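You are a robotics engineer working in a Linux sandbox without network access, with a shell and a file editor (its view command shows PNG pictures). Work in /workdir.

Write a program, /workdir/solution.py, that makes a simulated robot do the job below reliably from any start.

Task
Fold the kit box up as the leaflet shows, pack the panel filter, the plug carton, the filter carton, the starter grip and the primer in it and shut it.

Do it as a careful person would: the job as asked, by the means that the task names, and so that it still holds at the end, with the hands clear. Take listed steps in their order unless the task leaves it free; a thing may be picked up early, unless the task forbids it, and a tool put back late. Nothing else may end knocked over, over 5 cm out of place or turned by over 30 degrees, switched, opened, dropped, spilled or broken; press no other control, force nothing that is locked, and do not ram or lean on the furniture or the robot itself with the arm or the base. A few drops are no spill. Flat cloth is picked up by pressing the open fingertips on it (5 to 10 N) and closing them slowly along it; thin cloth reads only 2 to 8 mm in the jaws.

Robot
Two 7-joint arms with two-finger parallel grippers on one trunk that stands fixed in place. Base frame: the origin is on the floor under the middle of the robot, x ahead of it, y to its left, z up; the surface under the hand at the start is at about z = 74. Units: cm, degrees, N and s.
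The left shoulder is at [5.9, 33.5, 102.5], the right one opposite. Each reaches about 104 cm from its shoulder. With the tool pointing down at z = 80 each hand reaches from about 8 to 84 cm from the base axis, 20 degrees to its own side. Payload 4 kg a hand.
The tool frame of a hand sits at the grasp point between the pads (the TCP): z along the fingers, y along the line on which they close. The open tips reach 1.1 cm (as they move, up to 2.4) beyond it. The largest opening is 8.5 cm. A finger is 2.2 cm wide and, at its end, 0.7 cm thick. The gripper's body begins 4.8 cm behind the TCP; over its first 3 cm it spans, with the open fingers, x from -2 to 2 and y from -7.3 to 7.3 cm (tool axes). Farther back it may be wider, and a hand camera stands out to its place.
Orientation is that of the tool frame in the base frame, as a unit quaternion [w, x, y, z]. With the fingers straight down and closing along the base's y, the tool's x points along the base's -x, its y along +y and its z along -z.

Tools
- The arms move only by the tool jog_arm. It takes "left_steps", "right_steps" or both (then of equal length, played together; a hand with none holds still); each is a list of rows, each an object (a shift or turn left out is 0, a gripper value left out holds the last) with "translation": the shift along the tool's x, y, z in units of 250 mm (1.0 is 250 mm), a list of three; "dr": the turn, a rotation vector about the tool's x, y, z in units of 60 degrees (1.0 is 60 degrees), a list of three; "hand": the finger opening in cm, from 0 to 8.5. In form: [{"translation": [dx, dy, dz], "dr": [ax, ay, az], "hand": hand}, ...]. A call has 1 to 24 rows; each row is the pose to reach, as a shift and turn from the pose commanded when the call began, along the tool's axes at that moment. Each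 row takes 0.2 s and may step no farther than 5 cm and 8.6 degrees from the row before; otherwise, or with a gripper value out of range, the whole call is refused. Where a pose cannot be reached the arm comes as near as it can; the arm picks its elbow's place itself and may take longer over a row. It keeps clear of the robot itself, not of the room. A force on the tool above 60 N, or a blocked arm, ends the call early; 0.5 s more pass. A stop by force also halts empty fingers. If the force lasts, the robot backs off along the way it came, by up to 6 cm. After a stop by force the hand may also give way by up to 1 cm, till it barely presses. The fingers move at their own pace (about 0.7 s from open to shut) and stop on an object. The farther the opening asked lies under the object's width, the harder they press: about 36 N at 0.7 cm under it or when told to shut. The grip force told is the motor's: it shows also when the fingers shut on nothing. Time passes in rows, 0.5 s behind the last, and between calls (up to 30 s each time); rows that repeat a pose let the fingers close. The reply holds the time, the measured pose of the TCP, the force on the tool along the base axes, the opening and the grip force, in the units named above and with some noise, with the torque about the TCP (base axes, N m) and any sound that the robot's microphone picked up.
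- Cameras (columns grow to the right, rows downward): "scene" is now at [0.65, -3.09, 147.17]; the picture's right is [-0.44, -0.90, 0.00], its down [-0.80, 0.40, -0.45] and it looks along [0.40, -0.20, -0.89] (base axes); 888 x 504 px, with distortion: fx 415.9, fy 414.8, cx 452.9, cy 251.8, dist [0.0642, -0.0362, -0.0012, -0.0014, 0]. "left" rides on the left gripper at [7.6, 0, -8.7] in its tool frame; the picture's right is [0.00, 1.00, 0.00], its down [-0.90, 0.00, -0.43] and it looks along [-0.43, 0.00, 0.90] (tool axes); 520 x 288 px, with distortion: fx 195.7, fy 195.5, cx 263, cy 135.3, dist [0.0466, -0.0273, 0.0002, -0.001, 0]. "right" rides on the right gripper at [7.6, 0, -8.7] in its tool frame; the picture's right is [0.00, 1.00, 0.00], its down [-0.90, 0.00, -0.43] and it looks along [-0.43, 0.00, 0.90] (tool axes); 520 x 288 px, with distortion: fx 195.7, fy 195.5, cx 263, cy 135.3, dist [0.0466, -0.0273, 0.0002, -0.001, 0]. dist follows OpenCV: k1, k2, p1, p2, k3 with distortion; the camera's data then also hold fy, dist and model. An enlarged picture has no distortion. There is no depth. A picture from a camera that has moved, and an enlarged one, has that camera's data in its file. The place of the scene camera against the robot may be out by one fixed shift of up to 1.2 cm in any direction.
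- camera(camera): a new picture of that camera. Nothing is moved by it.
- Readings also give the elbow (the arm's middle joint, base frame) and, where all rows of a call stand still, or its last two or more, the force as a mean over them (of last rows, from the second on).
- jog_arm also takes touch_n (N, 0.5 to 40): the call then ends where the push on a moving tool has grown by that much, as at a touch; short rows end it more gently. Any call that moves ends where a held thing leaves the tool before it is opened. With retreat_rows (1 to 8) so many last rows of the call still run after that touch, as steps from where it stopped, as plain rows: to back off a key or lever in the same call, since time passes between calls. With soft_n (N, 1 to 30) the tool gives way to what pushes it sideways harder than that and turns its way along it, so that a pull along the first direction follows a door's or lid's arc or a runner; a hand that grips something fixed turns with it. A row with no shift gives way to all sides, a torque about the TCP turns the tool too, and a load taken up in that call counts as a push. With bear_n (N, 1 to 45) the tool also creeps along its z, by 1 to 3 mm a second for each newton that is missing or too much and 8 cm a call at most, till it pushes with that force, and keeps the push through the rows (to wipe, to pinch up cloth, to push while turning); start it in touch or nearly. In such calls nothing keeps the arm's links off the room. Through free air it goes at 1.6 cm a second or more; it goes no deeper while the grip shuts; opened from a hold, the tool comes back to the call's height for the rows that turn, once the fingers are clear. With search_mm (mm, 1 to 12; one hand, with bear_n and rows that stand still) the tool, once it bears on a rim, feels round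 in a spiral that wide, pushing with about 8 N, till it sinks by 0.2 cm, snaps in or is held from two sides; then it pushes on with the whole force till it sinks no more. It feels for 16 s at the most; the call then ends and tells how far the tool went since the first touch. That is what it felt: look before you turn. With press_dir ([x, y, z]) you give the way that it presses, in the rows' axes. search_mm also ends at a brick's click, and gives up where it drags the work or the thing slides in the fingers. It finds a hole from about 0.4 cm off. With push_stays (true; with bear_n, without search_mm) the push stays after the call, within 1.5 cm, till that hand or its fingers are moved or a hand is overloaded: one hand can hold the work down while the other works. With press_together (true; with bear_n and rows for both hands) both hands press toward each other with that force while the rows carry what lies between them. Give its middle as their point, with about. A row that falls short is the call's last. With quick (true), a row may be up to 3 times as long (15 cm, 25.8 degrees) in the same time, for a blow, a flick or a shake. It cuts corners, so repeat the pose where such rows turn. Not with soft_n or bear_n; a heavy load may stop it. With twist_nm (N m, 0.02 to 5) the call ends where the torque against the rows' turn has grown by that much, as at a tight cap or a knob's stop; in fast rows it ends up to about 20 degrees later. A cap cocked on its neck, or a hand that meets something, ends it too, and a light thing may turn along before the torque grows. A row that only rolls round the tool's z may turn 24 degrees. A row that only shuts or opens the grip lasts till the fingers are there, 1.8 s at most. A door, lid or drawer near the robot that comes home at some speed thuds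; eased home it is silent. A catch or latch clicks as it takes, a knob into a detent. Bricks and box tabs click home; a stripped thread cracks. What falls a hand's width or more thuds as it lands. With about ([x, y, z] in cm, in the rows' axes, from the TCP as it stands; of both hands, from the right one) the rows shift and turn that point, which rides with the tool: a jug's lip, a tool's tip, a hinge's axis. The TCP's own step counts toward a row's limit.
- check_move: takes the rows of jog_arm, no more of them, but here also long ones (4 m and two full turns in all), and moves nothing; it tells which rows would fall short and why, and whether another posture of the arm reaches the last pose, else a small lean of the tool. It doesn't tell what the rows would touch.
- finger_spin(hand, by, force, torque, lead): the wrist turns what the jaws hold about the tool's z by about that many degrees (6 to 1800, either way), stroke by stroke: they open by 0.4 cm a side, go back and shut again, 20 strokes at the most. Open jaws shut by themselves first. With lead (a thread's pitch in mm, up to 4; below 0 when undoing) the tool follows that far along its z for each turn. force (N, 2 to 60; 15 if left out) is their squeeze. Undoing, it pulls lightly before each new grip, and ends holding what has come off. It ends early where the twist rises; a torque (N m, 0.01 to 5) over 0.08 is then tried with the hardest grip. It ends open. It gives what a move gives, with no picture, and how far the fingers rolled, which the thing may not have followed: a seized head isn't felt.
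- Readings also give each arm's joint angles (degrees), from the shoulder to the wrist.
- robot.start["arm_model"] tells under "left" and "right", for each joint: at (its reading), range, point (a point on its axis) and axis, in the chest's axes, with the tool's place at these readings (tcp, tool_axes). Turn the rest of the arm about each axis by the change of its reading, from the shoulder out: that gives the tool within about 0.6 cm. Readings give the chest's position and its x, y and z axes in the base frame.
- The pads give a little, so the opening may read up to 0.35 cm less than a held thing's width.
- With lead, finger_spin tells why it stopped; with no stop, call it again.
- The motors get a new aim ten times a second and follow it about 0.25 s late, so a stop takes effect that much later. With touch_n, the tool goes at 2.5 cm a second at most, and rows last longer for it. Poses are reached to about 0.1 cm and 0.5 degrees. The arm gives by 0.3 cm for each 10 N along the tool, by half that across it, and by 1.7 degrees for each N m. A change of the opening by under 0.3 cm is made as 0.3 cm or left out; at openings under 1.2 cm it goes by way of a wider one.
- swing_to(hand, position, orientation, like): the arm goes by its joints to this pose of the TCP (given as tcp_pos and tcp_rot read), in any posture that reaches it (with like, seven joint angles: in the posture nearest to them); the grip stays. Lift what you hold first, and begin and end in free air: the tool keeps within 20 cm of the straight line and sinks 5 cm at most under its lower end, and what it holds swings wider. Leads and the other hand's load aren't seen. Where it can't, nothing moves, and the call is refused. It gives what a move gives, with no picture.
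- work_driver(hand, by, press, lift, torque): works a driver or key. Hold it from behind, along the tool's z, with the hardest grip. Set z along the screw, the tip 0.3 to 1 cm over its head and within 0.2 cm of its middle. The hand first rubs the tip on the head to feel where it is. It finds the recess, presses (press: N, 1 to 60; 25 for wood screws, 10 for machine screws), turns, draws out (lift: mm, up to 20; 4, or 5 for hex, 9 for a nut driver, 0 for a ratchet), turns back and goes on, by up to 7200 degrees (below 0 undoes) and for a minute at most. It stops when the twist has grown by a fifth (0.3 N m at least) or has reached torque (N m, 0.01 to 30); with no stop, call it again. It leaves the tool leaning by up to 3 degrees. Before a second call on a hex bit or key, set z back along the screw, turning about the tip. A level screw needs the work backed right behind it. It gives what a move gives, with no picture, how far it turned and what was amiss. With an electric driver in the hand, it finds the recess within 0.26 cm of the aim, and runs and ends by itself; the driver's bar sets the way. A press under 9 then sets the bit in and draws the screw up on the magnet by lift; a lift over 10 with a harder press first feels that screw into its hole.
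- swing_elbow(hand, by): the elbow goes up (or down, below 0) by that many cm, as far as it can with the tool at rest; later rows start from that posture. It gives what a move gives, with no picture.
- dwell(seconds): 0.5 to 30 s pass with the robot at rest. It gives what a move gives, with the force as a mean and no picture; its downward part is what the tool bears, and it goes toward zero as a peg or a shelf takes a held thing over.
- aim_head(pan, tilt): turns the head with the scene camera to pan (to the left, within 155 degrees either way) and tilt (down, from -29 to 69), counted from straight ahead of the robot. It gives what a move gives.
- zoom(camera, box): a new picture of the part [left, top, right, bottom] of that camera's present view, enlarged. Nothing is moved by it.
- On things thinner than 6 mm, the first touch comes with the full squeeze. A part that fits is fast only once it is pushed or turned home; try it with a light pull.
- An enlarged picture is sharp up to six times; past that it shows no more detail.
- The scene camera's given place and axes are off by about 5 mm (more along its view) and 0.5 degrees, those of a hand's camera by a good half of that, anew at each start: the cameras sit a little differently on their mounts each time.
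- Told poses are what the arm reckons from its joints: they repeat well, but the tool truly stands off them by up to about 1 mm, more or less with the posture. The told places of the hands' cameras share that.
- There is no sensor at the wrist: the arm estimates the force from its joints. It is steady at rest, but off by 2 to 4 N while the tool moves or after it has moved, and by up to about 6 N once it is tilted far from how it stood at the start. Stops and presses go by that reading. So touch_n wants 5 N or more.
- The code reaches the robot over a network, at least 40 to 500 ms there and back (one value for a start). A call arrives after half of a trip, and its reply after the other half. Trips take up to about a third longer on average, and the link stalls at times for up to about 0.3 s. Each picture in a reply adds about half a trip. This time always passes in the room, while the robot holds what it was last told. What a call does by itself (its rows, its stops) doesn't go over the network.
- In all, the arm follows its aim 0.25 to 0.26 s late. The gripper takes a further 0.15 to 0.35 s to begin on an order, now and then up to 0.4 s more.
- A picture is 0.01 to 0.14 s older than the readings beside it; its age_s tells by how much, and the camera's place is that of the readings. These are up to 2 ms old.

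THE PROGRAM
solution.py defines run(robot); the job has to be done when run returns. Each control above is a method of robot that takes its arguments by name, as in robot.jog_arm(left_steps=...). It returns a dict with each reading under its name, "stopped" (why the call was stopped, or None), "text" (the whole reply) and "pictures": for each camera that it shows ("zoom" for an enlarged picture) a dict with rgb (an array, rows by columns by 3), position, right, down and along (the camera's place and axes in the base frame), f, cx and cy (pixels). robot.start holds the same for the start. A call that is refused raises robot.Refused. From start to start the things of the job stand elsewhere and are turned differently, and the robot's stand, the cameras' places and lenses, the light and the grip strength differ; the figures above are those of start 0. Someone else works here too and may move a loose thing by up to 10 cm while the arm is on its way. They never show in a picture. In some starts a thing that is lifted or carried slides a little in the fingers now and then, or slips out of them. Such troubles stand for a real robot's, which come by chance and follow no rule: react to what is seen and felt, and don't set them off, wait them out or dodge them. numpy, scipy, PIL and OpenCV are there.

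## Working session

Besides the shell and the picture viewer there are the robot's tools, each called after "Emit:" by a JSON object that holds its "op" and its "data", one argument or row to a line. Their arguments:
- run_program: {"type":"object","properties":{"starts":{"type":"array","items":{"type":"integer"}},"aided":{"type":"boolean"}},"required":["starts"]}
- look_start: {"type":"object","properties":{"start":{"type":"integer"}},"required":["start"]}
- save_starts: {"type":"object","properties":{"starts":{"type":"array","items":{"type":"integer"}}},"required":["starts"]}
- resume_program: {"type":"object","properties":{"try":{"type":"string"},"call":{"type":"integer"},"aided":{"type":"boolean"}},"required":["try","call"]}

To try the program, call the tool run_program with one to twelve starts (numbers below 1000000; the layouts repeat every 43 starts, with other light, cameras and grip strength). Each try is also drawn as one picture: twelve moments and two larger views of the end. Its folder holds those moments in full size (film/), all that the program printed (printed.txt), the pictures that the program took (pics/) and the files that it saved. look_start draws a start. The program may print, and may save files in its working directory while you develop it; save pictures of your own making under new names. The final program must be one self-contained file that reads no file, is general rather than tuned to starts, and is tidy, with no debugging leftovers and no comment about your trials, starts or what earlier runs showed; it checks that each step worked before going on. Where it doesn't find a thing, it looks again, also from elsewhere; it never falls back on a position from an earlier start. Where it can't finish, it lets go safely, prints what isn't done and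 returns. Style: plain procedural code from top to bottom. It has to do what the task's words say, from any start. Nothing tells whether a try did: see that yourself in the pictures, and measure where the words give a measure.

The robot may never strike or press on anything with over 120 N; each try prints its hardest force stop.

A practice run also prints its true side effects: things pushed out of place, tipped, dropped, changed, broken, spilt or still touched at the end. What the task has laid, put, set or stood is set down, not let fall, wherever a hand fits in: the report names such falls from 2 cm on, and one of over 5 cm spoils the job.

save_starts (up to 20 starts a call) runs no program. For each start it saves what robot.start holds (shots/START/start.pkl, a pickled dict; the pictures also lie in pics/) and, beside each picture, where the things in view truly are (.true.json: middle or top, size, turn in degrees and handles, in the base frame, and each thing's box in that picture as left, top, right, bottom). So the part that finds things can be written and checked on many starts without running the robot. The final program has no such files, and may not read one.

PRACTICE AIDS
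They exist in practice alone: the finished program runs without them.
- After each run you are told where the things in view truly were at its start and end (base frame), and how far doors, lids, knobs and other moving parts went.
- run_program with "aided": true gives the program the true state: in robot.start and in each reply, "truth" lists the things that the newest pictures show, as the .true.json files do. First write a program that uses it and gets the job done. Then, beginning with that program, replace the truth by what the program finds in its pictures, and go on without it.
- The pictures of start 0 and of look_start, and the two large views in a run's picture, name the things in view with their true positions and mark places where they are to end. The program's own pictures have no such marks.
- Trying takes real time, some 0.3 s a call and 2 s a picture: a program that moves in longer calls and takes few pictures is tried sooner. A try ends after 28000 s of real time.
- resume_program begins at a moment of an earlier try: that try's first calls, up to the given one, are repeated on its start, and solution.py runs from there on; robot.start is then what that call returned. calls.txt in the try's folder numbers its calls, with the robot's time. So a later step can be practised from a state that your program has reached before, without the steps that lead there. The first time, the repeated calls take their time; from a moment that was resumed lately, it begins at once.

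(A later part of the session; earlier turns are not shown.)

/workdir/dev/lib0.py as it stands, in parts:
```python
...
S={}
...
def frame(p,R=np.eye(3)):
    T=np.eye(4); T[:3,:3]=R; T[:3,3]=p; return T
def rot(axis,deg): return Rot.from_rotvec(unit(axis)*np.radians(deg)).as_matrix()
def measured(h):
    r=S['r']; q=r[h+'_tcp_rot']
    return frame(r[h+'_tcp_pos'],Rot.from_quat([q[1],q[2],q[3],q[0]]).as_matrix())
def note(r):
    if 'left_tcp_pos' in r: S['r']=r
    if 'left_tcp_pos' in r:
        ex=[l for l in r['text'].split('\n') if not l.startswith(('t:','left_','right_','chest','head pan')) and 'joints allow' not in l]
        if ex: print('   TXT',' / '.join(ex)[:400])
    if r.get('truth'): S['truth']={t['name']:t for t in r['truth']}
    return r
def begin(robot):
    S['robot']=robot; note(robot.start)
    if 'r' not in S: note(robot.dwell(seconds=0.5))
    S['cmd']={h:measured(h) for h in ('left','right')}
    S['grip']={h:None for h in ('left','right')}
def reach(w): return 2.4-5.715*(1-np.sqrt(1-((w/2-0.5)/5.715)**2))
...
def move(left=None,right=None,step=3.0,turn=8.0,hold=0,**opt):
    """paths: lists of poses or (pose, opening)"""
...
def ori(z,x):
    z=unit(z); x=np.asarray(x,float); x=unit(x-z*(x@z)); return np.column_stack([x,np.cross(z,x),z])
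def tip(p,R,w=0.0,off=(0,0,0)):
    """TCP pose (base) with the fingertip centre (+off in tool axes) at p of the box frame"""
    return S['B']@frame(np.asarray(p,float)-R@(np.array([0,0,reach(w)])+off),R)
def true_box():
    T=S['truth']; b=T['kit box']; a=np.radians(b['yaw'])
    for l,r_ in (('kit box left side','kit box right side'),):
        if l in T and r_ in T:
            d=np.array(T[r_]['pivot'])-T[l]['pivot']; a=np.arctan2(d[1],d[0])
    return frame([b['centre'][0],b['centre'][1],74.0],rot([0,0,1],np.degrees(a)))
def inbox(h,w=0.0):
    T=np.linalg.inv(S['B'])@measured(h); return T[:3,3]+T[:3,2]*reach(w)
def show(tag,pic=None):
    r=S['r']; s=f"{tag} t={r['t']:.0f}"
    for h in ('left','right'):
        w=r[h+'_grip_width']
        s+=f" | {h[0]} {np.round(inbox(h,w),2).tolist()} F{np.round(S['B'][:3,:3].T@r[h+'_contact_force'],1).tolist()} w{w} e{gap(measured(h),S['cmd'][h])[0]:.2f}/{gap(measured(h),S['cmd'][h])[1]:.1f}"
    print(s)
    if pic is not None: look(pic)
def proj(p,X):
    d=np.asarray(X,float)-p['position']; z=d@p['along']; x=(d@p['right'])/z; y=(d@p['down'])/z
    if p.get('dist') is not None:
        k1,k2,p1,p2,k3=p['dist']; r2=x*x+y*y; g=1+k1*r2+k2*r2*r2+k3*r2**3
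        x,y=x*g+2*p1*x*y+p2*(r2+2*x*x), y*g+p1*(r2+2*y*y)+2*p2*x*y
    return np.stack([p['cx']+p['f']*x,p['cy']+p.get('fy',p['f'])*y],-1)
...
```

Emit:
{"op": "run_program", "data": {
  "starts": [6],
  "aided": true
}}

```text
start 6: the program ran to its end; ended at 107 s after 39 calls; force stops 0; side effects: kit box is still touched; picture: runs/007_start6/film.png
truly, at the start (base frame, cm): kit box middle [52.3, 0.2, 74.1], turned -94.0 degrees; panel filter middle [47.8, 22.6, 75.0], turned 95.0 degrees; kit box inside top [52.5, 0.2, 74.3], turned -94.0 degrees; plug carton middle [40.5, 37.8, 75.1], turned 4.0 degrees; filter carton middle [60.1, -32.9, 75.1], turned 4.0 degrees; starter grip middle [47.1, -21.7, 74.9], turned -60.0 degrees; primer middle [54.0, 28.0, 75.1], turned 152.0 degrees; kit box right side middle [51.4, -11.9, 74.1], turned to 0.0 degrees (shut 90.0, open 0.0); kit box right front ear middle [41.7, -11.1, 74.1], turned to -0.0 degrees (shut 90.0, open 0.0); kit box left front ear middle [43.5, 13.0, 74.1], turned to -0.0 degrees (shut 90.0, open 0.0); kit box right back ear middle [61.0, -12.6, 74.1], turned to 0.0 degrees (shut 90.0, open 0.0); kit box left side middle [53.2, 12.3, 74.1], turned to 0.0 degrees (shut 90.0, open 0.0); kit box left back ear middle [62.7, 11.6, 74.1], turned to 0.0 degrees (shut 90.0, open 0.0); kit box right lid wing middle [70.5, -12.2, 74.1], turned to 0.0 degrees (shut 90.0, open 0.0); kit box front wall middle [42.7, 0.9, 74.1], turned to -0.0 degrees (shut 90.0, open 0.0); kit box back wall middle [61.9, -0.5, 74.1], turned to -0.0 degrees (shut 90.0, open 0.0)
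truly, at the end (base frame, cm): kit box middle [52.4, 0.1, 74.1], turned -94.0 degrees; panel filter middle [47.8, 22.6, 75.0], turned 95.0 degrees; kit box inside top [52.5, 0.1, 74.3], turned -94.0 degrees; plug carton middle [40.5, 37.8, 75.1], turned 4.0 degrees; filter carton middle [60.1, -32.9, 75.1], turned 4.0 degrees; starter grip middle [47.1, -21.7, 74.9], turned -60.0 degrees; primer middle [54.0, 28.0, 75.1], turned 152.0 degrees; kit box left side middle [53.3, 12.2, 74.2], turned to 0.0 degrees (shut 90.0, open 0.0); kit box right side middle [51.4, -12.0, 74.2], turned to 0.0 degrees (shut 90.0, open 0.0); kit box left back ear middle [62.8, 11.4, 74.2], turned to 0.0 degrees (shut 90.0, open 0.0); kit box left front ear middle [43.6, 12.9, 74.2], turned to -0.0 degrees (shut 90.0, open 0.0); kit box right back ear middle [61.0, -12.7, 74.2], turned to 0.0 degrees (shut 90.0, open 0.0); kit box right front ear middle [41.7, -11.2, 74.2], turned to -0.0 degrees (shut 90.0, open 0.0); kit box back wall middle [62.0, -0.6, 74.1], turned to 0.0 degrees (shut 90.0, open 0.0); kit box front wall middle [42.8, 0.9, 74.2], turned to 0.0 degrees (shut 90.0, open 0.0); kit box wall top middle [40.0, 1.1, 74.2], turned to -0.0 degrees (shut 90.0, open 0.0)
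truly, parts that move: kit box right side turns from 90 (shut) to 0 (open) degrees: 0 at the start, 0 to 0 on the way, 0 at the end; kit box right front ear turns from 90 (shut) to 0 (open) degrees: -0 at the start, -0 to -0 on the way, -0 at the end; kit box left front ear turns from 90 (shut) to 0 (open) degrees: -0 at the start, -0 to -0 on the way, -0 at the end; kit box right back ear turns from 90 (shut) to 0 (open) degrees: 0 at the start, 0 to 0 on the way, 0 at the end; kit box left side turns from 90 (shut) to 0 (open) degrees: 0 at the start, 0 to 0 on the way, 0 at the end; kit box left back ear turns from 90 (shut) to 0 (open) degrees: 0 at the start, 0 to 0 on the way, 0 at the end; kit box right lid wing turns from 90 (shut) to 0 (open) degrees: 0 at the start, 0 to 0 on the way, 0 at the end; kit box front wall turns from 90 (shut) to 0 (open) degrees: -0 at the start, -0 to -0 on the way, 0 at the end
    >  box[0.0, 0.0, 0.1] yaw -94.0 tilt 0
press t=17 | l [-5.98, 0.01, 0.36] F[-4.2, -1.8, 13.2] w0.0 e0.66/0.2 | r [16.0, -0.05, 0.0] F[-0.6, -0.1, 3.0] w0.0 e0.16/0.2
[27.2, 44.6, 10.1, 99.1, -11.8, 37.3, -104.6]
push [15.65, -0.05, -0.01] [10.5, -1.0, 3.3]
45 [14.16, -0.06, 2.64] [-1.2, 1.3, -0.2]
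    >  box[0.0, 0.0, 0.1] yaw -94.0 tilt 0
rel [16.51, -0.03, 2.69] [-2.7, 0.0, -0.4]
    >  box[0.0, 0.0, 0.1] yaw -94.0 tilt 0
90 [10.92, -0.04, 3.67] [0.2, 0.7, -2.0]
    >  box[0.0, 0.0, 0.1] yaw -94.0 tilt 0
rel [16.96, -0.03, 1.52] [-1.3, -1.1, -0.8]
    >  box[0.0, 0.0, 0.1] yaw -94.0 tilt 0
120 [9.09, -0.06, 3.36] [0.2, -1.2, 0.1]
    >  box[0.0, 0.0, 0.1] yaw -94.0 tilt 0
rel [17.03, -0.04, 1.56] [-2.4, 0.2, 1.2]
    >  box[0.0, 0.0, 0.1] yaw -94.0 tilt 0
150 [7.72, -0.03, 2.13] [-0.8, -0.8, -0.6]
    >  box[-0.01, 0.1, 0.1] yaw -94.0 tilt 0
rel [17.0, -0.03, 1.54] [-1.3, 0.2, -0.2]
    >  box[0.09, 0.11, 0.1] yaw -94.0 tilt 0
175 [7.17, -0.09, 0.63] [-0.9, -1.1, 0.0]
    >  box[0.09, 0.11, 0.1] yaw -94.0 tilt 0
rel [16.96, -0.05, 1.56] [-1.0, 0.3, -0.2]
    >  box[0.09, 0.11, 0.1] yaw -94.0 tilt 0
    >  box[0.09, 0.11, 0.1] yaw -94.0 tilt 0
```

```bash
cd /workdir; cat >> dev/lib0.py <<'E'
def now(name):
    t=S['truth'].get('kit box '+name); return None if t is None else t['now']
def peek(at=(0,0,0),half=45):
    if 'scene' not in S: S['scene']=note(S['robot'].camera(camera='scene'))['pictures']['scene']
    u=proj(S['scene'],(S['B']@np.r_[at,1])[:3]); hw=half*1.76
    return note(S['robot'].zoom(camera='scene',box=[int(max(0,u[0]-hw)),int(max(0,u[1]-half)),int(min(888,u[0]+hw)),int(min(504,u[1]+half))]))['pictures']['zoom']
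def force(h): return np.round(S['B'][:3,:3].T@S['r'][h+'_contact_force'],1).tolist()
E
cat > dev/e1.py <<'E'
def run(robot):
    begin(robot); S['B']=true_box()
    robot.aim_head(pan=0,tilt=55)
    RL=ori([0.5,0,-0.866],[0,-1,0])
    move(right=[(tip([16,0,22],ori([0,0,-1],x)),0) for x in ([0,-1,0],[-1,0,0],[0,1,0])])
    move(left=[(tip([-7,0,6],RL),0)],hold=2)
    move(left=[tip([-7,0,1.2],RL),tip([-7,0,-0.6],RL)],step=1,hold=2)
    s3=np.sin(np.radians(3))
    for name,R,w,off,push in (('narrow',ori([0,0,-1],[1,0,0]),0,[-1.1,0,0],0.9),('back',ori([0,0,-1],[0,1,0]),0,[0,-0.6,0],0.9),
                         ('pad',ori([-s3,0,-1],[0,1,0]),8.5,[0,4.25,0],0.5),('pad',ori([-s3,0,-1],[0,1,0]),8.5,[0,4.25,0],0.9)):
        f=lambda x,z: tip([x,0,z],R,w,off)
        move(right=[(f(16,6),w)],hold=3); peek(); S['B']=true_box()
        move(right=[f(15,1),f(15,-0.15)],step=1,hold=2)
        for a in (0,3,6,10,14,18):
            t=np.radians(a)
            move(right=[f(9.65+4.9*np.cos(t)-push,4.9*np.sin(t)-0.15)],step=0.2,hold=1); peek((10,0,0))
            p=(np.linalg.inv(S['B'])@measured('right')@np.r_[np.array(off)+[0,0,reach(w)],1])
            print(name,push,a,now('right side'),np.round(p[[0,2]],2),force('right'))
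        move(right=[f(16,2)]); peek(); print('rest',now('right side'))
E
./mk e1
```

```text
(no output)
```

Emit:
{"op": "run_program", "data": {
  "starts": [6],
  "aided": true
}}

```text
start 6: the program ran to its end; ended at 85 s after 74 calls; force stops 0; side effects: kit box is still touched; picture: runs/008_start6/film.png
truly, at the start (base frame, cm): kit box middle [52.3, 0.2, 74.1], turned -94.0 degrees; panel filter middle [47.8, 22.6, 75.0], turned 95.0 degrees; kit box inside top [52.5, 0.2, 74.3], turned -94.0 degrees; plug carton middle [40.5, 37.8, 75.1], turned 4.0 degrees; filter carton middle [60.1, -32.9, 75.1], turned 4.0 degrees; starter grip middle [47.1, -21.7, 74.9], turned -60.0 degrees; primer middle [54.0, 28.0, 75.1], turned 152.0 degrees; kit box right side middle [51.4, -11.9, 74.1], turned to 0.0 degrees (shut 90.0, open 0.0); kit box right front ear middle [41.7, -11.1, 74.1], turned to -0.0 degrees (shut 90.0, open 0.0); kit box left front ear middle [43.5, 13.0, 74.1], turned to -0.0 degrees (shut 90.0, open 0.0); kit box right back ear middle [61.0, -12.6, 74.1], turned to 0.0 degrees (shut 90.0, open 0.0); kit box left side middle [53.2, 12.3, 74.1], turned to 0.0 degrees (shut 90.0, open 0.0); kit box left back ear middle [62.7, 11.6, 74.1], turned to 0.0 degrees (shut 90.0, open 0.0); kit box right lid wing middle [70.5, -12.2, 74.1], turned to 0.0 degrees (shut 90.0, open 0.0); kit box front wall middle [42.7, 0.9, 74.1], turned to -0.0 degrees (shut 90.0, open 0.0); kit box back wall middle [61.9, -0.5, 74.1], turned to -0.0 degrees (shut 90.0, open 0.0)
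truly, at the end (base frame, cm): kit box middle [52.5, 0.3, 74.1], turned -95.0 degrees; panel filter middle [47.8, 22.6, 75.0], turned 95.0 degrees; kit box inside top [52.7, 0.3, 74.3], turned -95.0 degrees; plug carton middle [40.5, 37.8, 75.1], turned 4.0 degrees; filter carton middle [60.1, -32.9, 75.1], turned 4.0 degrees; starter grip middle [47.1, -21.7, 74.9], turned -60.0 degrees; primer middle [54.0, 28.0, 75.1], turned 152.0 degrees; kit box right side middle [51.5, -11.7, 74.2], turned to 0.1 degrees (shut 90.0, open 0.0); kit box left side middle [53.5, 12.4, 74.2], turned to 0.2 degrees (shut 90.0, open 0.0); kit box right back ear middle [61.1, -12.5, 74.2], turned to 0.0 degrees (shut 90.0, open 0.0); kit box right front ear middle [41.8, -10.9, 74.2], turned to 0.0 degrees (shut 90.0, open 0.0); kit box left back ear middle [63.0, 11.6, 74.2], turned to 0.0 degrees (shut 90.0, open 0.0); kit box left front ear middle [43.7, 13.2, 74.2], turned to 0.0 degrees (shut 90.0, open 0.0); kit box front wall middle [42.9, 1.1, 74.2], turned to 0.0 degrees (shut 90.0, open 0.0); kit box back wall middle [62.1, -0.4, 74.2], turned to 0.0 degrees (shut 90.0, open 0.0); kit box wall top middle [40.1, 1.3, 74.2], turned to -0.0 degrees (shut 90.0, open 0.0)
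truly, parts that move: kit box right side turns from 90 (shut) to 0 (open) degrees: 0 at the start, 0 to 13.2 on the way, 0.1 at the end; kit box right front ear turns from 90 (shut) to 0 (open) degrees: -0 at the start, -0 to -0 on the way, 0 at the end; kit box left front ear turns from 90 (shut) to 0 (open) degrees: -0 at the start, -0 to -0 on the way, 0 at the end; kit box right back ear turns from 90 (shut) to 0 (open) degrees: 0 at the start, 0 to 0 on the way, 0 at the end; kit box left side turns from 90 (shut) to 0 (open) degrees: 0 at the start, 0 to 0.2 on the way, 0.2 at the end; kit box left back ear turns from 90 (shut) to 0 (open) degrees: 0 at the start, 0 to 0 on the way, 0 at the end; kit box right lid wing turns from 90 (shut) to 0 (open) degrees: 0 at the start, 0 to 0 on the way, 0 at the end; kit box front wall turns from 90 (shut) to 0 (open) degrees: -0 at the start, -0 to -0 on the way, 0 at the end
narrow 0.9 0 -0.0 [ 1.456e+01 -1.000e-02] [11.4, -0.4, 4.2]
narrow 0.9 3 0.0 [14.53 -0.02] [10.6, 0.8, 0.1]
narrow 0.9 6 2.3 [14.51  0.19] [9.8, 0.4, -1.6]
narrow 0.9 10 5.9 [14.44  0.49] [9.9, -0.1, -2.6]
narrow 0.9 14 10.0 [14.38  0.83] [9.1, -1.0, -2.8]
narrow 0.9 18 12.8 [14.31  1.17] [10.3, -0.5, -2.5]
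rest 0.1
back 0.9 0 0.1 [ 1.448e+01 -1.000e-02] [12.0, -1.4, 3.7]
back 0.9 3 0.1 [14.46  0.  ] [11.7, -0.4, -0.1]
back 0.9 6 2.3 [14.42  0.18] [11.8, -0.3, -2.6]
back 0.9 10 6.0 [14.41  0.49] [11.0, 1.8, -1.5]
back 0.9 14 9.8 [14.34  0.81] [10.7, 1.4, -2.2]
back 0.9 18 13.2 [14.27  1.1 ] [9.9, 0.8, -0.9]
rest 0.1
pad 0.5 0 0.1 [14.52  0.07] [5.9, -1.7, 4.3]
pad 0.5 3 0.1 [14.51  0.08] [5.6, -0.8, -0.2]
pad 0.5 6 1.9 [14.48  0.23] [6.3, 1.0, -1.3]
pad 0.5 10 5.9 [14.45  0.57] [5.3, 2.2, -2.7]
pad 0.5 14 9.4 [14.42  0.88] [4.5, 0.5, -3.7]
pad 0.5 18 12.4 [14.34  1.19] [4.3, 0.4, -3.1]
rest 0.1
pad 0.9 0 0.0 [14.51  0.08] [11.4, -1.0, 3.8]
pad 0.9 3 0.1 [14.49  0.07] [11.0, 0.8, 0.7]
pad 0.9 6 1.9 [14.48  0.22] [10.4, 0.1, -2.8]
pad 0.9 10 5.7 [14.44  0.57] [9.8, -0.2, -2.6]
pad 0.9 14 9.6 [14.38  0.89] [9.8, -0.2, -3.6]
pad 0.9 18 12.9 [14.29  1.17] [10.3, 1.9, -2.9]
rest 0.1
```

```bash
cd /workdir; cat > dev/e1.py <<'E'
def run(robot):
    begin(robot); S['B']=true_box()
    robot.aim_head(pan=0,tilt=55)
    RL=ori([0.5,0,-0.866],[0,-1,0]); R=ori([0,0,-1],[1,0,0])
    move(right=[(tip([16,0,22],ori([0,0,-1],x)),0) for x in ([0,-1,0],[-1,0,0],[0,1,0],[1,0,0])])
    move(left=[(tip([-6,0,6],RL),0)],right=[(tip([16,0,5],R),0)],hold=2); peek(); S['B']=true_box()
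    move(left=[tip([-6,0,1.2],RL),tip([-6,0,-0.6],RL)],right=[tip([16,0,1],R),tip([16,0,-0.15],R)],step=1,hold=2)
    def st(tag):
        peek((10,0,0)); print(tag,now('right side'),np.round(inbox('right'),2).tolist(),force('right'))
    def arc(a,push=0.9):
        t=np.radians(a)
        if a<=90: return tip([9.65+4.9*np.cos(t)+1.1+0.15*np.sin(t)-push*np.clip((70-a)/40,0,1),0,min(3.6,4.9*np.sin(t)*0.9-0.15)],R)
        return tip([9.65+3.6*np.cos(t)+1.1+0.15*np.sin(t),0,0.15+3.6*np.sin(t)-0.15*np.cos(t)],R)
    move(right=[arc(0)],step=0.2,hold=1)
    for a0 in (5,20,35):
        move(right=[arc(a) for a in range(a0,a0+11,5)],step=0.3,hold=1); st(a0+10)
    move(right=[arc(45,-5)],hold=2); st('rel')
    prev=15
    for top in (90,120,150,175):
        move(right=[tip([17,0,S['cmd']['right'][2,3]-76.4],R),tip([17,0,0.4],R)])
        move(right=[arc(a,0) for a in range(prev,top+1,5)],step=0.6,hold=2); st(top)
        move(right=[arc(a,0) for a in range(top,20,-5)]+[tip([17,0,1.5],R)],step=1,hold=2); st('rel')
    robot.dwell(seconds=20); st('20s')
E
./mk e1
```

```text
(no output)
```

Emit:
{"op": "run_program", "data": {
  "starts": [6],
  "aided": true
}}

```text
start 6: the program ran to its end; ended at 110 s after 43 calls; force stops 0; side effects: kit box is still touched; picture: runs/009_start6/film.png
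truly, at the start (base frame, cm): kit box middle [52.3, 0.2, 74.1], turned -94.0 degrees; panel filter middle [47.8, 22.6, 75.0], turned 95.0 degrees; kit box inside top [52.5, 0.2, 74.3], turned -94.0 degrees; plug carton middle [40.5, 37.8, 75.1], turned 4.0 degrees; filter carton middle [60.1, -32.9, 75.1], turned 4.0 degrees; starter grip middle [47.1, -21.7, 74.9], turned -60.0 degrees; primer middle [54.0, 28.0, 75.1], turned 152.0 degrees; kit box right side middle [51.4, -11.9, 74.1], turned to 0.0 degrees (shut 90.0, open 0.0); kit box right front ear middle [41.7, -11.1, 74.1], turned to -0.0 degrees (shut 90.0, open 0.0); kit box left front ear middle [43.5, 13.0, 74.1], turned to -0.0 degrees (shut 90.0, open 0.0); kit box right back ear middle [61.0, -12.6, 74.1], turned to 0.0 degrees (shut 90.0, open 0.0); kit box left side middle [53.2, 12.3, 74.1], turned to 0.0 degrees (shut 90.0, open 0.0); kit box left back ear middle [62.7, 11.6, 74.1], turned to 0.0 degrees (shut 90.0, open 0.0); kit box right lid wing middle [70.5, -12.2, 74.1], turned to 0.0 degrees (shut 90.0, open 0.0); kit box front wall middle [42.7, 0.9, 74.1], turned to -0.0 degrees (shut 90.0, open 0.0); kit box back wall middle [61.9, -0.5, 74.1], turned to -0.0 degrees (shut 90.0, open 0.0)
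truly, at the end (base frame, cm): kit box middle [52.5, 0.2, 74.1], turned -95.0 degrees; panel filter middle [47.8, 22.6, 75.0], turned 95.0 degrees; kit box inside top [52.7, 0.2, 74.3], turned -95.0 degrees; plug carton middle [40.5, 37.8, 75.1], turned 4.0 degrees; filter carton middle [60.1, -32.9, 75.1], turned 4.0 degrees; starter grip middle [47.1, -21.7, 74.9], turned -60.0 degrees; primer middle [54.0, 28.0, 75.1], turned 152.0 degrees; kit box left side middle [53.5, 12.3, 74.2], turned to 0.0 degrees (shut 90.0, open 0.0); kit box right side middle [51.5, -11.9, 74.2], turned to 0.0 degrees (shut 90.0, open 0.0); kit box left front ear middle [43.8, 13.0, 74.2], turned to 0.0 degrees (shut 90.0, open 0.0); kit box left back ear middle [63.0, 11.5, 74.2], turned to 0.0 degrees (shut 90.0, open 0.0); kit box right front ear middle [41.8, -11.1, 74.2], turned to 0.0 degrees (shut 90.0, open 0.0); kit box right back ear middle [61.1, -12.6, 74.2], turned to 0.0 degrees (shut 90.0, open 0.0); kit box front wall middle [42.9, 1.0, 74.2], turned to 0.0 degrees (shut 90.0, open 0.0); kit box back wall middle [62.1, -0.6, 74.1], turned to 0.0 degrees (shut 90.0, open 0.0); kit box wall top middle [40.1, 1.2, 74.2], turned to -0.0 degrees (shut 90.0, open 0.0)
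truly, parts that move: kit box right side turns from 90 (shut) to 0 (open) degrees: 0 at the start, 0 to 9.5 on the way, 0 at the end; kit box right front ear turns from 90 (shut) to 0 (open) degrees: -0 at the start, -0 to -0 on the way, 0 at the end; kit box left front ear turns from 90 (shut) to 0 (open) degrees: -0 at the start, -0 to -0 on the way, 0 at the end; kit box right back ear turns from 90 (shut) to 0 (open) degrees: 0 at the start, 0 to 0 on the way, 0 at the end; kit box left side turns from 90 (shut) to 0 (open) degrees: 0 at the start, 0 to 0 on the way, 0 at the end; kit box left back ear turns from 90 (shut) to 0 (open) degrees: 0 at the start, 0 to 0 on the way, 0 at the end; kit box right lid wing turns from 90 (shut) to 0 (open) degrees: 0 at the start, 0 to 0 on the way, 0 at the end; kit box front wall turns from 90 (shut) to 0 (open) degrees: -0 at the start, -0 to -0 on the way, 0 at the end
15 9.5 [15.42, -0.02, 0.81] [8.9, 1.4, -2.4]
30 0.0 [14.18, -0.03, 2.1] [0.1, 0.3, -0.8]
45 0.0 [13.7, -0.02, 3.04] [-0.5, -0.4, -1.0]
rel 0.0 [17.41, -0.11, 3.03] [0.1, 0.8, -1.9]
90 0.0 [10.88, -0.08, 3.56] [-0.6, 1.6, -2.9]
rel 0.0 [17.03, -0.04, 1.48] [-2.4, -1.0, -1.1]
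120 0.0 [9.04, -0.01, 3.36] [-0.0, -0.9, 0.0]
rel 0.0 [16.99, -0.03, 1.59] [-2.1, -0.5, -1.6]
150 0.0 [7.69, -0.02, 2.13] [-0.6, 0.5, -0.6]
rel 0.0 [17.0, -0.05, 1.53] [-2.1, -2.0, -2.7]
175 0.0 [7.18, -0.05, 0.67] [-1.9, 0.7, -1.9]
rel 0.0 [17.03, -0.09, 1.51] [-2.3, 0.0, -0.4]
20s 0.0 [17.03, -0.09, 1.51] [-2.3, 0.0, -0.4]
```

```bash
cd /workdir; cat > dev/e1.py <<'E'
def run(robot):
    begin(robot); S['B']=true_box()
    robot.aim_head(pan=0,tilt=55)
    RL=ori([0.5,0,-0.866],[0,-1,0]); W=8.5; off=np.array([0,4.25,0])
    def f(x,z,b): 
        b=np.radians(b); return tip([x,0,z],ori([-np.sin(b),0,-np.cos(b)],[0,1,0]),W,off)
    move(right=[(tip([16,0,22],ori([0,0,-1],x)),W) for x in ([0,-1,0],[-1,0,0],[0,1,0])])
    move(left=[(tip([-7,0,6],RL),0)],right=[f(16,5,3)],hold=2); peek(); S['B']=true_box()
    move(left=[tip([-7,0,1.2],RL),tip([-7,0,-0.6],RL)],right=[f(15,1,3),f(15,-0.1,3)],step=1,hold=2)
    def st(tag):
        p=(np.linalg.inv(S['B'])@measured('right')@np.r_[off+[0,0,reach(W)],1])
        peek((10,0,0)); print(tag,now('right side'),np.round(p[[0,2]],2).tolist(),force('right'))
    move(right=[f(13.8,-0.1,3)],step=0.2,hold=1); st('push')
    move(right=[f(13.8,0.2,3),f(13.75,0.6,12)],step=0.3,hold=1); st('a')
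    move(right=[f(13.6,1.0,25)],step=0.3,hold=1); st('b')
    move(right=[f(13.0,1.3,25)],step=0.3,hold=1); st('c')
    move(right=[f(12.0,1.8,25)],step=0.3,hold=1); st('d')
    move(right=[f(16.0,1.8,25)],step=0.6,hold=1); st('rel')
    def arc(a,r=3.6):
        t=np.radians(a); return f(9.65+r*np.cos(t)+0.15*np.sin(t),0.15+r*np.sin(t)-0.15*np.cos(t),25)
    for top in (60,90,120,150,175):
        move(right=[f(16,0.5,25),f(13.5,0.5,25)])
        move(right=[arc(a) for a in range(20,top+1,10)]+[arc(top)],step=0.8,hold=2); st(top)
        move(right=[arc(a) for a in range(top,20,-10)]+[f(16,1.5,25)],step=1,hold=2); st('rel')
    robot.dwell(seconds=20); st('20s')
E
./mk e1
```

```text
(no output)
```

Emit:
{"op": "run_program", "data": {
  "starts": [6],
  "aided": true
}}

```text
start 6: the program ran to its end; ended at 96 s after 46 calls; force stops 0; side effects: kit box is still touched; picture: runs/010_start6/film.png
truly, at the start (base frame, cm): kit box middle [52.3, 0.2, 74.1], turned -94.0 degrees; panel filter middle [47.8, 22.6, 75.0], turned 95.0 degrees; kit box inside top [52.5, 0.2, 74.3], turned -94.0 degrees; plug carton middle [40.5, 37.8, 75.1], turned 4.0 degrees; filter carton middle [60.1, -32.9, 75.1], turned 4.0 degrees; starter grip middle [47.1, -21.7, 74.9], turned -60.0 degrees; primer middle [54.0, 28.0, 75.1], turned 152.0 degrees; kit box right side middle [51.4, -11.9, 74.1], turned to 0.0 degrees (shut 90.0, open 0.0); kit box right front ear middle [41.7, -11.1, 74.1], turned to -0.0 degrees (shut 90.0, open 0.0); kit box left front ear middle [43.5, 13.0, 74.1], turned to -0.0 degrees (shut 90.0, open 0.0); kit box right back ear middle [61.0, -12.6, 74.1], turned to 0.0 degrees (shut 90.0, open 0.0); kit box left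 side middle [53.2, 12.3, 74.1], turned to 0.0 degrees (shut 90.0, open 0.0); kit box left back ear middle [62.7, 11.6, 74.1], turned to 0.0 degrees (shut 90.0, open 0.0); kit box right lid wing middle [70.5, -12.2, 74.1], turned to 0.0 degrees (shut 90.0, open 0.0); kit box front wall middle [42.7, 0.9, 74.1], turned to -0.0 degrees (shut 90.0, open 0.0); kit box back wall middle [61.9, -0.5, 74.1], turned to -0.0 degrees (shut 90.0, open 0.0)
truly, at the end (base frame, cm): kit box middle [52.6, 0.7, 74.1], turned -95.0 degrees; panel filter middle [47.8, 22.6, 75.0], turned 95.0 degrees; kit box inside top [52.7, 0.7, 74.3], turned -95.0 degrees; plug carton middle [40.5, 37.8, 75.1], turned 4.0 degrees; filter carton middle [60.1, -32.9, 75.1], turned 4.0 degrees; starter grip middle [47.1, -21.7, 74.9], turned -60.0 degrees; primer middle [54.0, 28.0, 75.1], turned 152.0 degrees; kit box right side middle [51.6, -11.3, 74.2], turned to 0.0 degrees (shut 90.0, open 0.0); kit box left side middle [53.6, 12.8, 74.2], turned to 0.1 degrees (shut 90.0, open 0.0); kit box right front ear middle [41.8, -10.5, 74.2], turned to 0.0 degrees (shut 90.0, open 0.0); kit box right back ear middle [61.1, -12.1, 74.2], turned to 0.0 degrees (shut 90.0, open 0.0); kit box left back ear middle [63.1, 12.0, 74.2], turned to 0.0 degrees (shut 90.0, open 0.0); kit box left front ear middle [43.9, 13.6, 74.2], turned to 0.1 degrees (shut 90.0, open 0.0); kit box front wall middle [43.0, 1.5, 74.2], turned to 0.1 degrees (shut 90.0, open 0.0); kit box back wall middle [62.2, -0.1, 74.2], turned to 0.0 degrees (shut 90.0, open 0.0); kit box wall top middle [40.2, 1.8, 74.2], turned to -0.0 degrees (shut 90.0, open 0.0)
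truly, parts that move: kit box right side turns from 90 (shut) to 0 (open) degrees: 0 at the start, 0 to 11.6 on the way, 0 at the end; kit box right front ear turns from 90 (shut) to 0 (open) degrees: -0 at the start, -0 to -0 on the way, 0 at the end; kit box left front ear turns from 90 (shut) to 0 (open) degrees: -0 at the start, -0 to 0.1 on the way, 0.1 at the end; kit box right back ear turns from 90 (shut) to 0 (open) degrees: 0 at the start, 0 to 0 on the way, 0 at the end; kit box left side turns from 90 (shut) to 0 (open) degrees: 0 at the start, 0 to 0.1 on the way, 0.1 at the end; kit box left back ear turns from 90 (shut) to 0 (open) degrees: 0 at the start, 0 to 0 on the way, 0 at the end; kit box right lid wing turns from 90 (shut) to 0 (open) degrees: 0 at the start, 0 to 0 on the way, 0 at the end; kit box front wall turns from 90 (shut) to 0 (open) degrees: -0 at the start, -0 to 0.1 on the way, 0.1 at the end
push -0.0 [14.48, 0.08] [9.3, -2.1, 2.5]
a 4.9 [14.41, 0.51] [8.2, -1.2, -2.2]
b 8.7 [14.3, 0.88] [10.7, -1.9, -2.3]
c 11.6 [13.87, 1.22] [11.1, 1.6, -2.0]
d 0.1 [11.92, 1.86] [1.1, 1.1, -4.4]
rel 0.1 [15.97, 1.88] [0.8, 0.6, -2.1]
60 -0.0 [11.58, 3.28] [-0.1, -0.0, -2.3]
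rel -0.0 [15.93, 1.55] [-2.7, 0.3, -1.8]
90 -0.0 [9.81, 3.81] [-0.3, -0.2, -2.3]
rel -0.0 [16.0, 1.57] [-0.9, 0.2, -1.5]
120 -0.0 [7.97, 3.39] [-0.5, -1.3, -1.4]
rel -0.0 [15.92, 1.55] [-1.7, -0.5, -2.8]
150 -0.0 [6.62, 2.11] [-0.3, 0.2, -1.4]
rel -0.0 [16.02, 1.53] [-0.4, 0.3, -1.5]
175 -0.0 [6.08, 0.64] [-0.7, -0.1, -1.0]
rel -0.0 [15.99, 1.56] [-0.7, 1.3, -1.7]
20s 0.0 [15.99, 1.56] [-0.7, 1.3, -1.7]
```

```bash
cd /workdir; cat > dev/e1.py <<'E'
def run(robot):
    begin(robot); S['B']=true_box()
    robot.aim_head(pan=0,tilt=55)
    RL=ori([0.5,0,-0.866],[0,-1,0]); R=ori([0,0,-1],[0,1,0])
    f=lambda x,z: tip([x+0.65,0,z],R)
    move(right=[(tip([16,0,22],ori([0,0,-1],x)),0) for x in ([0,-1,0],[-1,0,0],[0,1,0])])
    move(left=[(tip([-7,0,6],RL),0)],right=[f(16,5)],hold=2); peek(); S['B']=true_box()
    move(left=[tip([-7,0,1.2],RL),tip([-7,0,-1.0],RL)],right=[f(15,1),f(15,-0.15)],step=1,hold=2); show('p')
    def st(tag):
        peek((10,0,0)); print(tag,now('right side'),np.round(inbox('right')[[0,2]]-[0.65,0],2).tolist(),force('right'))
    move(right=[f(13.4,-0.15)],step=0.2,hold=1); st('push')
    for a in (10,20,25,30,40):
        t=np.radians(a); move(right=[f(9.65+4.9*np.cos(t)-1.15,4.9*np.sin(t)*0.8)],step=0.2,hold=1); st(a)
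    move(right=[f(16.0,2.5)],step=0.6,hold=1); st('rel')
    if now('right side')<8: return
    def arc(a,r=3.6):
        t=np.radians(a); return f(9.65+r*np.cos(t)+0.15*np.sin(t),0.15+r*np.sin(t)-0.15*np.cos(t)) if a>=90 else f(9.65+4.9*np.cos(t),min(3.7,4.9*np.sin(t)-1))
    for top in (60,90,120,150,175):
        move(right=[f(16,0.1),f(14,0.1)])
        move(right=[arc(a) for a in range(30,top+1,10)]+[arc(top)],step=0.8,hold=2); st(top)
        move(right=[arc(a) for a in range(top,20,-10)]+[f(16,1.5)],step=1,hold=2); st('rel')
    robot.dwell(seconds=20); st('20s')
E
./mk e1
```

```text
(no output)
```

Emit:
{"op": "run_program", "data": {
  "starts": [6],
  "aided": true
}}

```text
start 6: the program ran to its end; ended at 100 s after 48 calls; force stops 0; side effects: kit box is still touched; picture: runs/011_start6/film.png
truly, at the start (base frame, cm): kit box middle [52.3, 0.2, 74.1], turned -94.0 degrees; panel filter middle [47.8, 22.6, 75.0], turned 95.0 degrees; kit box inside top [52.5, 0.2, 74.3], turned -94.0 degrees; plug carton middle [40.5, 37.8, 75.1], turned 4.0 degrees; filter carton middle [60.1, -32.9, 75.1], turned 4.0 degrees; starter grip middle [47.1, -21.7, 74.9], turned -60.0 degrees; primer middle [54.0, 28.0, 75.1], turned 152.0 degrees; kit box right side middle [51.4, -11.9, 74.1], turned to 0.0 degrees (shut 90.0, open 0.0); kit box right front ear middle [41.7, -11.1, 74.1], turned to -0.0 degrees (shut 90.0, open 0.0); kit box left front ear middle [43.5, 13.0, 74.1], turned to -0.0 degrees (shut 90.0, open 0.0); kit box right back ear middle [61.0, -12.6, 74.1], turned to 0.0 degrees (shut 90.0, open 0.0); kit box left side middle [53.2, 12.3, 74.1], turned to 0.0 degrees (shut 90.0, open 0.0); kit box left back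 ear middle [62.7, 11.6, 74.1], turned to 0.0 degrees (shut 90.0, open 0.0); kit box right lid wing middle [70.5, -12.2, 74.1], turned to 0.0 degrees (shut 90.0, open 0.0); kit box front wall middle [42.7, 0.9, 74.1], turned to -0.0 degrees (shut 90.0, open 0.0); kit box back wall middle [61.9, -0.5, 74.1], turned to -0.0 degrees (shut 90.0, open 0.0)
truly, at the end (base frame, cm): kit box middle [52.6, 0.2, 74.1], turned -95.0 degrees; panel filter middle [47.8, 22.6, 75.0], turned 95.0 degrees; kit box inside top [52.7, 0.2, 74.3], turned -95.0 degrees; plug carton middle [40.5, 37.8, 75.1], turned 4.0 degrees; filter carton middle [60.1, -32.9, 75.1], turned 4.0 degrees; starter grip middle [37.2, -20.7, 74.9], turned -58.0 degrees; primer middle [54.0, 28.0, 75.1], turned 152.0 degrees; kit box left side middle [53.5, 12.3, 74.2], turned to 0.0 degrees (shut 90.0, open 0.0); kit box right side middle [51.8, -9.7, 76.6], turned to 84.9 degrees (shut 90.0, open 0.0); kit box right front ear middle [42.4, -10.5, 76.4], turned to -33.6 degrees (shut 90.0, open 0.0); kit box left back ear middle [63.1, 11.5, 74.2], turned to 0.0 degrees (shut 90.0, open 0.0); kit box left front ear middle [43.8, 13.0, 74.2], turned to 0.0 degrees (shut 90.0, open 0.0); kit box right back ear middle [60.7, -11.9, 76.5], turned to -33.6 degrees (shut 90.0, open 0.0); kit box front wall middle [43.0, 0.9, 74.2], turned to 0.0 degrees (shut 90.0, open 0.0); kit box back wall middle [62.2, -0.6, 74.2], turned to 0.0 degrees (shut 90.0, open 0.0); kit box wall top middle [40.2, 1.2, 74.2], turned to -0.0 degrees (shut 90.0, open 0.0)
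truly, parts that move: kit box right side turns from 90 (shut) to 0 (open) degrees: 0 at the start, 0 to 154.4 on the way, 84.9 at the end; kit box right front ear turns from 90 (shut) to 0 (open) degrees: -0 at the start, -53.2 to -0 on the way, -33.6 at the end; kit box left front ear turns from 90 (shut) to 0 (open) degrees: -0 at the start, -0 to -0 on the way, 0 at the end; kit box right back ear turns from 90 (shut) to 0 (open) degrees: 0 at the start, -53.1 to 0 on the way, -33.6 at the end; kit box left side turns from 90 (shut) to 0 (open) degrees: 0 at the start, 0 to 0 on the way, 0 at the end; kit box left back ear turns from 90 (shut) to 0 (open) degrees: 0 at the start, 0 to 0 on the way, 0 at the end; kit box right lid wing turns from 90 (shut) to 0 (open) degrees: 0 at the start, 0 to 0 on the way, 0 at the end; kit box front wall turns from 90 (shut) to 0 (open) degrees: -0 at the start, -0 to -0 on the way, 0 at the end
p t=14 | l [-6.91, -0.01, 0.33] F[-4.3, -6.5, 27.4] w0.0 e1.32/0.6 | r [15.62, -0.09, 0.0] F[-0.8, 0.4, 2.8] w0.0 e0.18/0.3
push -0.0 [14.36, -0.01] [13.7, -1.9, 4.2]
10 6.1 [14.31, 0.5] [12.3, -0.5, -1.9]
20 13.6 [14.17, 1.14] [14.0, -0.3, -2.4]
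25 18.8 [14.02, 1.54] [14.0, 2.8, -1.9]
30 22.9 [13.87, 1.85] [14.7, -0.3, 0.2]
40 33.7 [13.41, 2.65] [15.4, -1.9, 4.0]
rel 12.5 [16.0, 2.55] [-2.7, -2.0, -0.4]
60 62.3 [12.47, 3.46] [5.8, -2.6, 4.3]
rel 30.5 [15.98, 1.54] [-0.2, -1.6, -1.4]
90 94.7 [9.91, 3.82] [3.5, -0.9, -2.8]
rel 49.0 [16.05, 1.54] [0.1, 0.0, -2.0]
120 117.9 [8.11, 3.39] [3.3, -0.7, -0.3]
rel 62.1 [15.99, 1.52] [-0.8, -0.2, -1.2]
150 140.1 [6.82, 2.4] [5.3, -0.9, 5.9]
rel 74.6 [15.99, 1.58] [-1.9, -0.7, -0.4]
175 154.4 [6.3, 1.77] [8.1, -5.6, 19.5]
rel 84.9 [15.99, 1.52] [-0.8, 0.9, -1.5]
20s 84.9 [15.99, 1.52] [-0.8, 0.9, -1.5]
```

```bash
cd /workdir
cat > dev/model.py <<'E'
import numpy as np,pickle
from scipy.spatial.transform import Rotation as Rot
from scipy.spatial import cKDTree
exec(open('/workdir/dev/lib0.py').read())
def boxpts(lo,hi,d=0.4):
    g=[np.linspace(a,b,max(2,int(np.ceil((b-a)/d))+1)) for a,b in zip(lo,hi)]
    P=np.stack(np.meshgrid(*g,indexing='ij'),-1).reshape(-1,3)
    return P[(np.isclose(P,lo)|np.isclose(P,hi)).any(1)]
def link(a,b,r,hx,d=0.4):
    a=np.array(a);b=np.array(b);out=[]
    for t in np.linspace(0,1,int(np.linalg.norm(b-a)/d)+2):
        for an in np.arange(0,6.28,0.785):
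            c=a+(b-a)*t+r*np.array([np.cos(an),np.sin(an)])
            out+=[[x,c[0],c[1]] for x in np.linspace(-hx,hx,5)]
    return np.array(out)
def cyl(r,z0,z1,d=0.6):
    return np.array([[r*np.cos(a),r*np.sin(a),z] for a in np.arange(0,6.28,d/r) for z in np.arange(z0,z1+.01,d)])
_G={}
def gripper(w):
    w=round(w,1)
    if w in _G: return _G[w]
    h=w/2; e=reach(w); fj=np.array([h+0.75,e-4.45]); cj=fj+[1.8,-0.65]
    a=np.radians(46*(1-w/8.5)); dj=np.array([3.06+3.15*np.cos(a)+.61*np.sin(a),-8.35+3.15*np.sin(a)-.61*np.cos(a)])
    parts={'pad':boxpts([-1.1,h,e-3.75],[1.1,h+.7,e]),'finger':boxpts([-.8,h+.7,e-3.75],[.8,h+1.35,e-.7]),
           'links':np.vstack([link(fj,cj,.6,1.35),link([1.32,-7.75],fj,.6,1.95),link(cj,dj,.5,1.0),link([3.06,-8.35],dj,.5,1.0)])}
    parts={k:np.vstack([v,v*[1,-1,1]]) for k,v in parts.items()}
    parts['base']=np.vstack([boxpts([-2,-3.5,-9],[2,3.5,-6.3]),cyl(3.8,-14,-8),cyl(4.6,-31,-14,1.0)])
    parts['camera']=np.vstack([boxpts([6,-1.6,-12],[9.6,1.6,-8.2]),boxpts([3,-.8,-13],[7,.8,-11.5]),boxpts([3,-4.6,-17.5],[7.5,4.6,-14])])
    _G[w]=parts; return parts
PAN={ # name: parent, pivot, axis, outline
'floor':(None,None,None,[(-9.65,-7.15),(9.65,-7.15),(9.65,7.15),(-9.65,7.15)]),
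'fw':('floor',(0,-7.17),(-1,0),[(-9.75,-7.17),(9.75,-7.17),(9.75,-12.09),(-9.75,-12.09)]),
'wt':('fw',(0,-12.09),(-1,0),[(-9.35,-12.09),(9.35,-12.09),(9.35,-12.73),(-9.35,-12.73)]),
'iw':('wt',(0,-12.73),(-1,0),[(-9.35,-12.73),(9.35,-12.73),(9.05,-17.45),(-9.05,-17.45)]),
'bw':('floor',(0,7.15),(1,0),[(-9.62,7.15),(9.62,7.15),(9.62,12.05),(-9.62,12.05)]),
'lid':('bw',(0,12.05),(1,0),[(-9.18,12.05),(9.18,12.05),(9.18,25.31),(-9.18,25.31)]),
'flap':('lid',(0,25.31),(1,0),[(-8.65,25.31),(8.65,25.31),(7.55,29.45),(-7.55,29.45)])}
for s,n in ((1,'r'),(-1,'l')):
    m=lambda L:[(s*x,y) for x,y in L]
    PAN[n+'s']=('floor',(s*9.65,0),(0,-s),m([(9.65,-6.82),(14.55,-6.82),(14.55,6.82),(9.65,6.82)]))
    PAN[n+'fe']=(n+'s',(0,-6.82),(-1,0),m([(9.95,-6.82),(14.35,-6.82),(14.35,-10.75),(13.35,-12.75),(9.95,-12.75)]))
    PAN[n+'be']=(n+'s',(0,6.82),(1,0),m([(9.95,6.82),(14.35,6.82),(14.35,10.45),(13.35,12.45),(9.95,12.45)]))
    PAN[n+'w']=('lid',(s*9.18,0),(0,-s),m([(9.18,12.65),(10.2,12.8),(11.3,13.7),(12.4,15.2),(13.25,17.1),(13.25,23.1),(9.18,24.6)]))
def panel_T(n,ang):
    par,piv,ax,_=PAN[n]
    if par is None: return np.eye(4)
    p=np.r_[piv,.15]; R=rot(np.r_[ax,0],ang.get(n,0))
    return panel_T(par,ang)@frame(p-R@p,R)
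def panel_pts(n,ang,d=0.25):
    import cv2
    o=np.array(PAN[n][3],np.float32); lo,hi=o.min(0),o.max(0)
    g=np.stack(np.meshgrid(*[np.linspace(a,b,int((b-a)/d)+2) for a,b in zip(lo,hi)]),-1).reshape(-1,2)
    g=g[[cv2.pointPolygonTest(o,(float(x),float(y)),True)>-1e-3 for x,y in g]]
    T=panel_T(n,ang); return np.c_[g,np.full(len(g),.15)]@T[:3,:3].T+T[:3,3]
def gpts(T,w): return {k:v@T[:3,:3].T+T[:3,3] for k,v in gripper(w).items()}
def clear(T,w,ang,lim=1.5,skip=('floor',)):
    G=gpts(T,w); out=[]
    for n in PAN:
        if n in skip: continue
        t=cKDTree(panel_pts(n,ang))
        for k,v in G.items():
            d=t.query(v)[0].min()-.15
            if d<lim: out.append(f'{k}-{n}:{d:.1f}')
    for k,v in G.items():
        if k!='pad' and k!='finger' and v[:,2].min()<2.5: out.append(f'{k} z{v[:,2].min():.1f}')
    return out
def between(T1,w1,T2,w2):
    return round(float(cKDTree(np.vstack(list(gpts(T1,w1).values()))).query(np.vstack(list(gpts(T2,w2).values())))[0].min()),1)
def wrist_dist(h,T):
    return np.linalg.norm(T[:3,3]-30.96*T[:3,2]-[5.9,33.5 if h=='left' else -33.5,102.5])
S['B']=np.eye(4)
E
cat > tmp/c.py <<'E'
exec(open('/workdir/dev/model.py').read())
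ang={'rs':88,'ls':88}
def lean(dx,dy,x): return ori([np.tan(np.radians(dx)),np.tan(np.radians(dy)),-1],x)
P=tip([6,0,1.5],lean(0,0,[0,1,0])); E=tip([-3.5+13,-4.5,2.5],lean(0,0,[0,1,0]),8)
for x in (-1,-3,-5):
  for t in (15,25,35):
    for nm,c in (('back',[0,1,0]),('out',[-1,0,0])):
        H=tip([x,0,.6],lean(t,0,c))
        print(x,t,nm,clear(H,0,ang),'hands',between(H,0,P,0),between(H,0,E,8))
E
python3 tmp/c.py
```

```text
-1 15 back [] hands 0.0 2.3
-1 15 out [] hands 0.7 3.5
-1 25 back ['links-ls:0.4'] hands 0.0 3.1
-1 25 out [] hands 2.1 4.4
-1 35 back ['links-ls:-0.0', 'base-ls:1.0'] hands 0.8 4.2
-1 35 out [] hands 3.8 5.1
-3 15 back ['links-ls:1.0'] hands 0.0 3.2
-3 15 out [] hands 2.2 5.3
-3 25 back ['links-ls:0.0'] hands 1.0 4.5
-3 25 out [] hands 4.0 6.1
-3 35 back ['links-ls:-0.0', 'base-ls:1.0'] hands 2.8 6.0
-3 35 out ['links-ls:0.9', 'base-ls:1.4'] hands 5.7 6.9
-5 15 back ['links-ls:0.0'] hands 1.2 4.7
-5 15 out ['links-ls:1.4'] hands 4.0 7.2
-5 25 back ['links-ls:-0.1'] hands 3.0 6.3
-5 25 out ['links-ls:0.4'] hands 5.9 8.0
-5 35 back ['finger-ls:1.3', 'links-ls:-0.1'] hands 4.8 7.9
-5 35 out ['links-ls:-0.1'] hands 7.5 8.7
```

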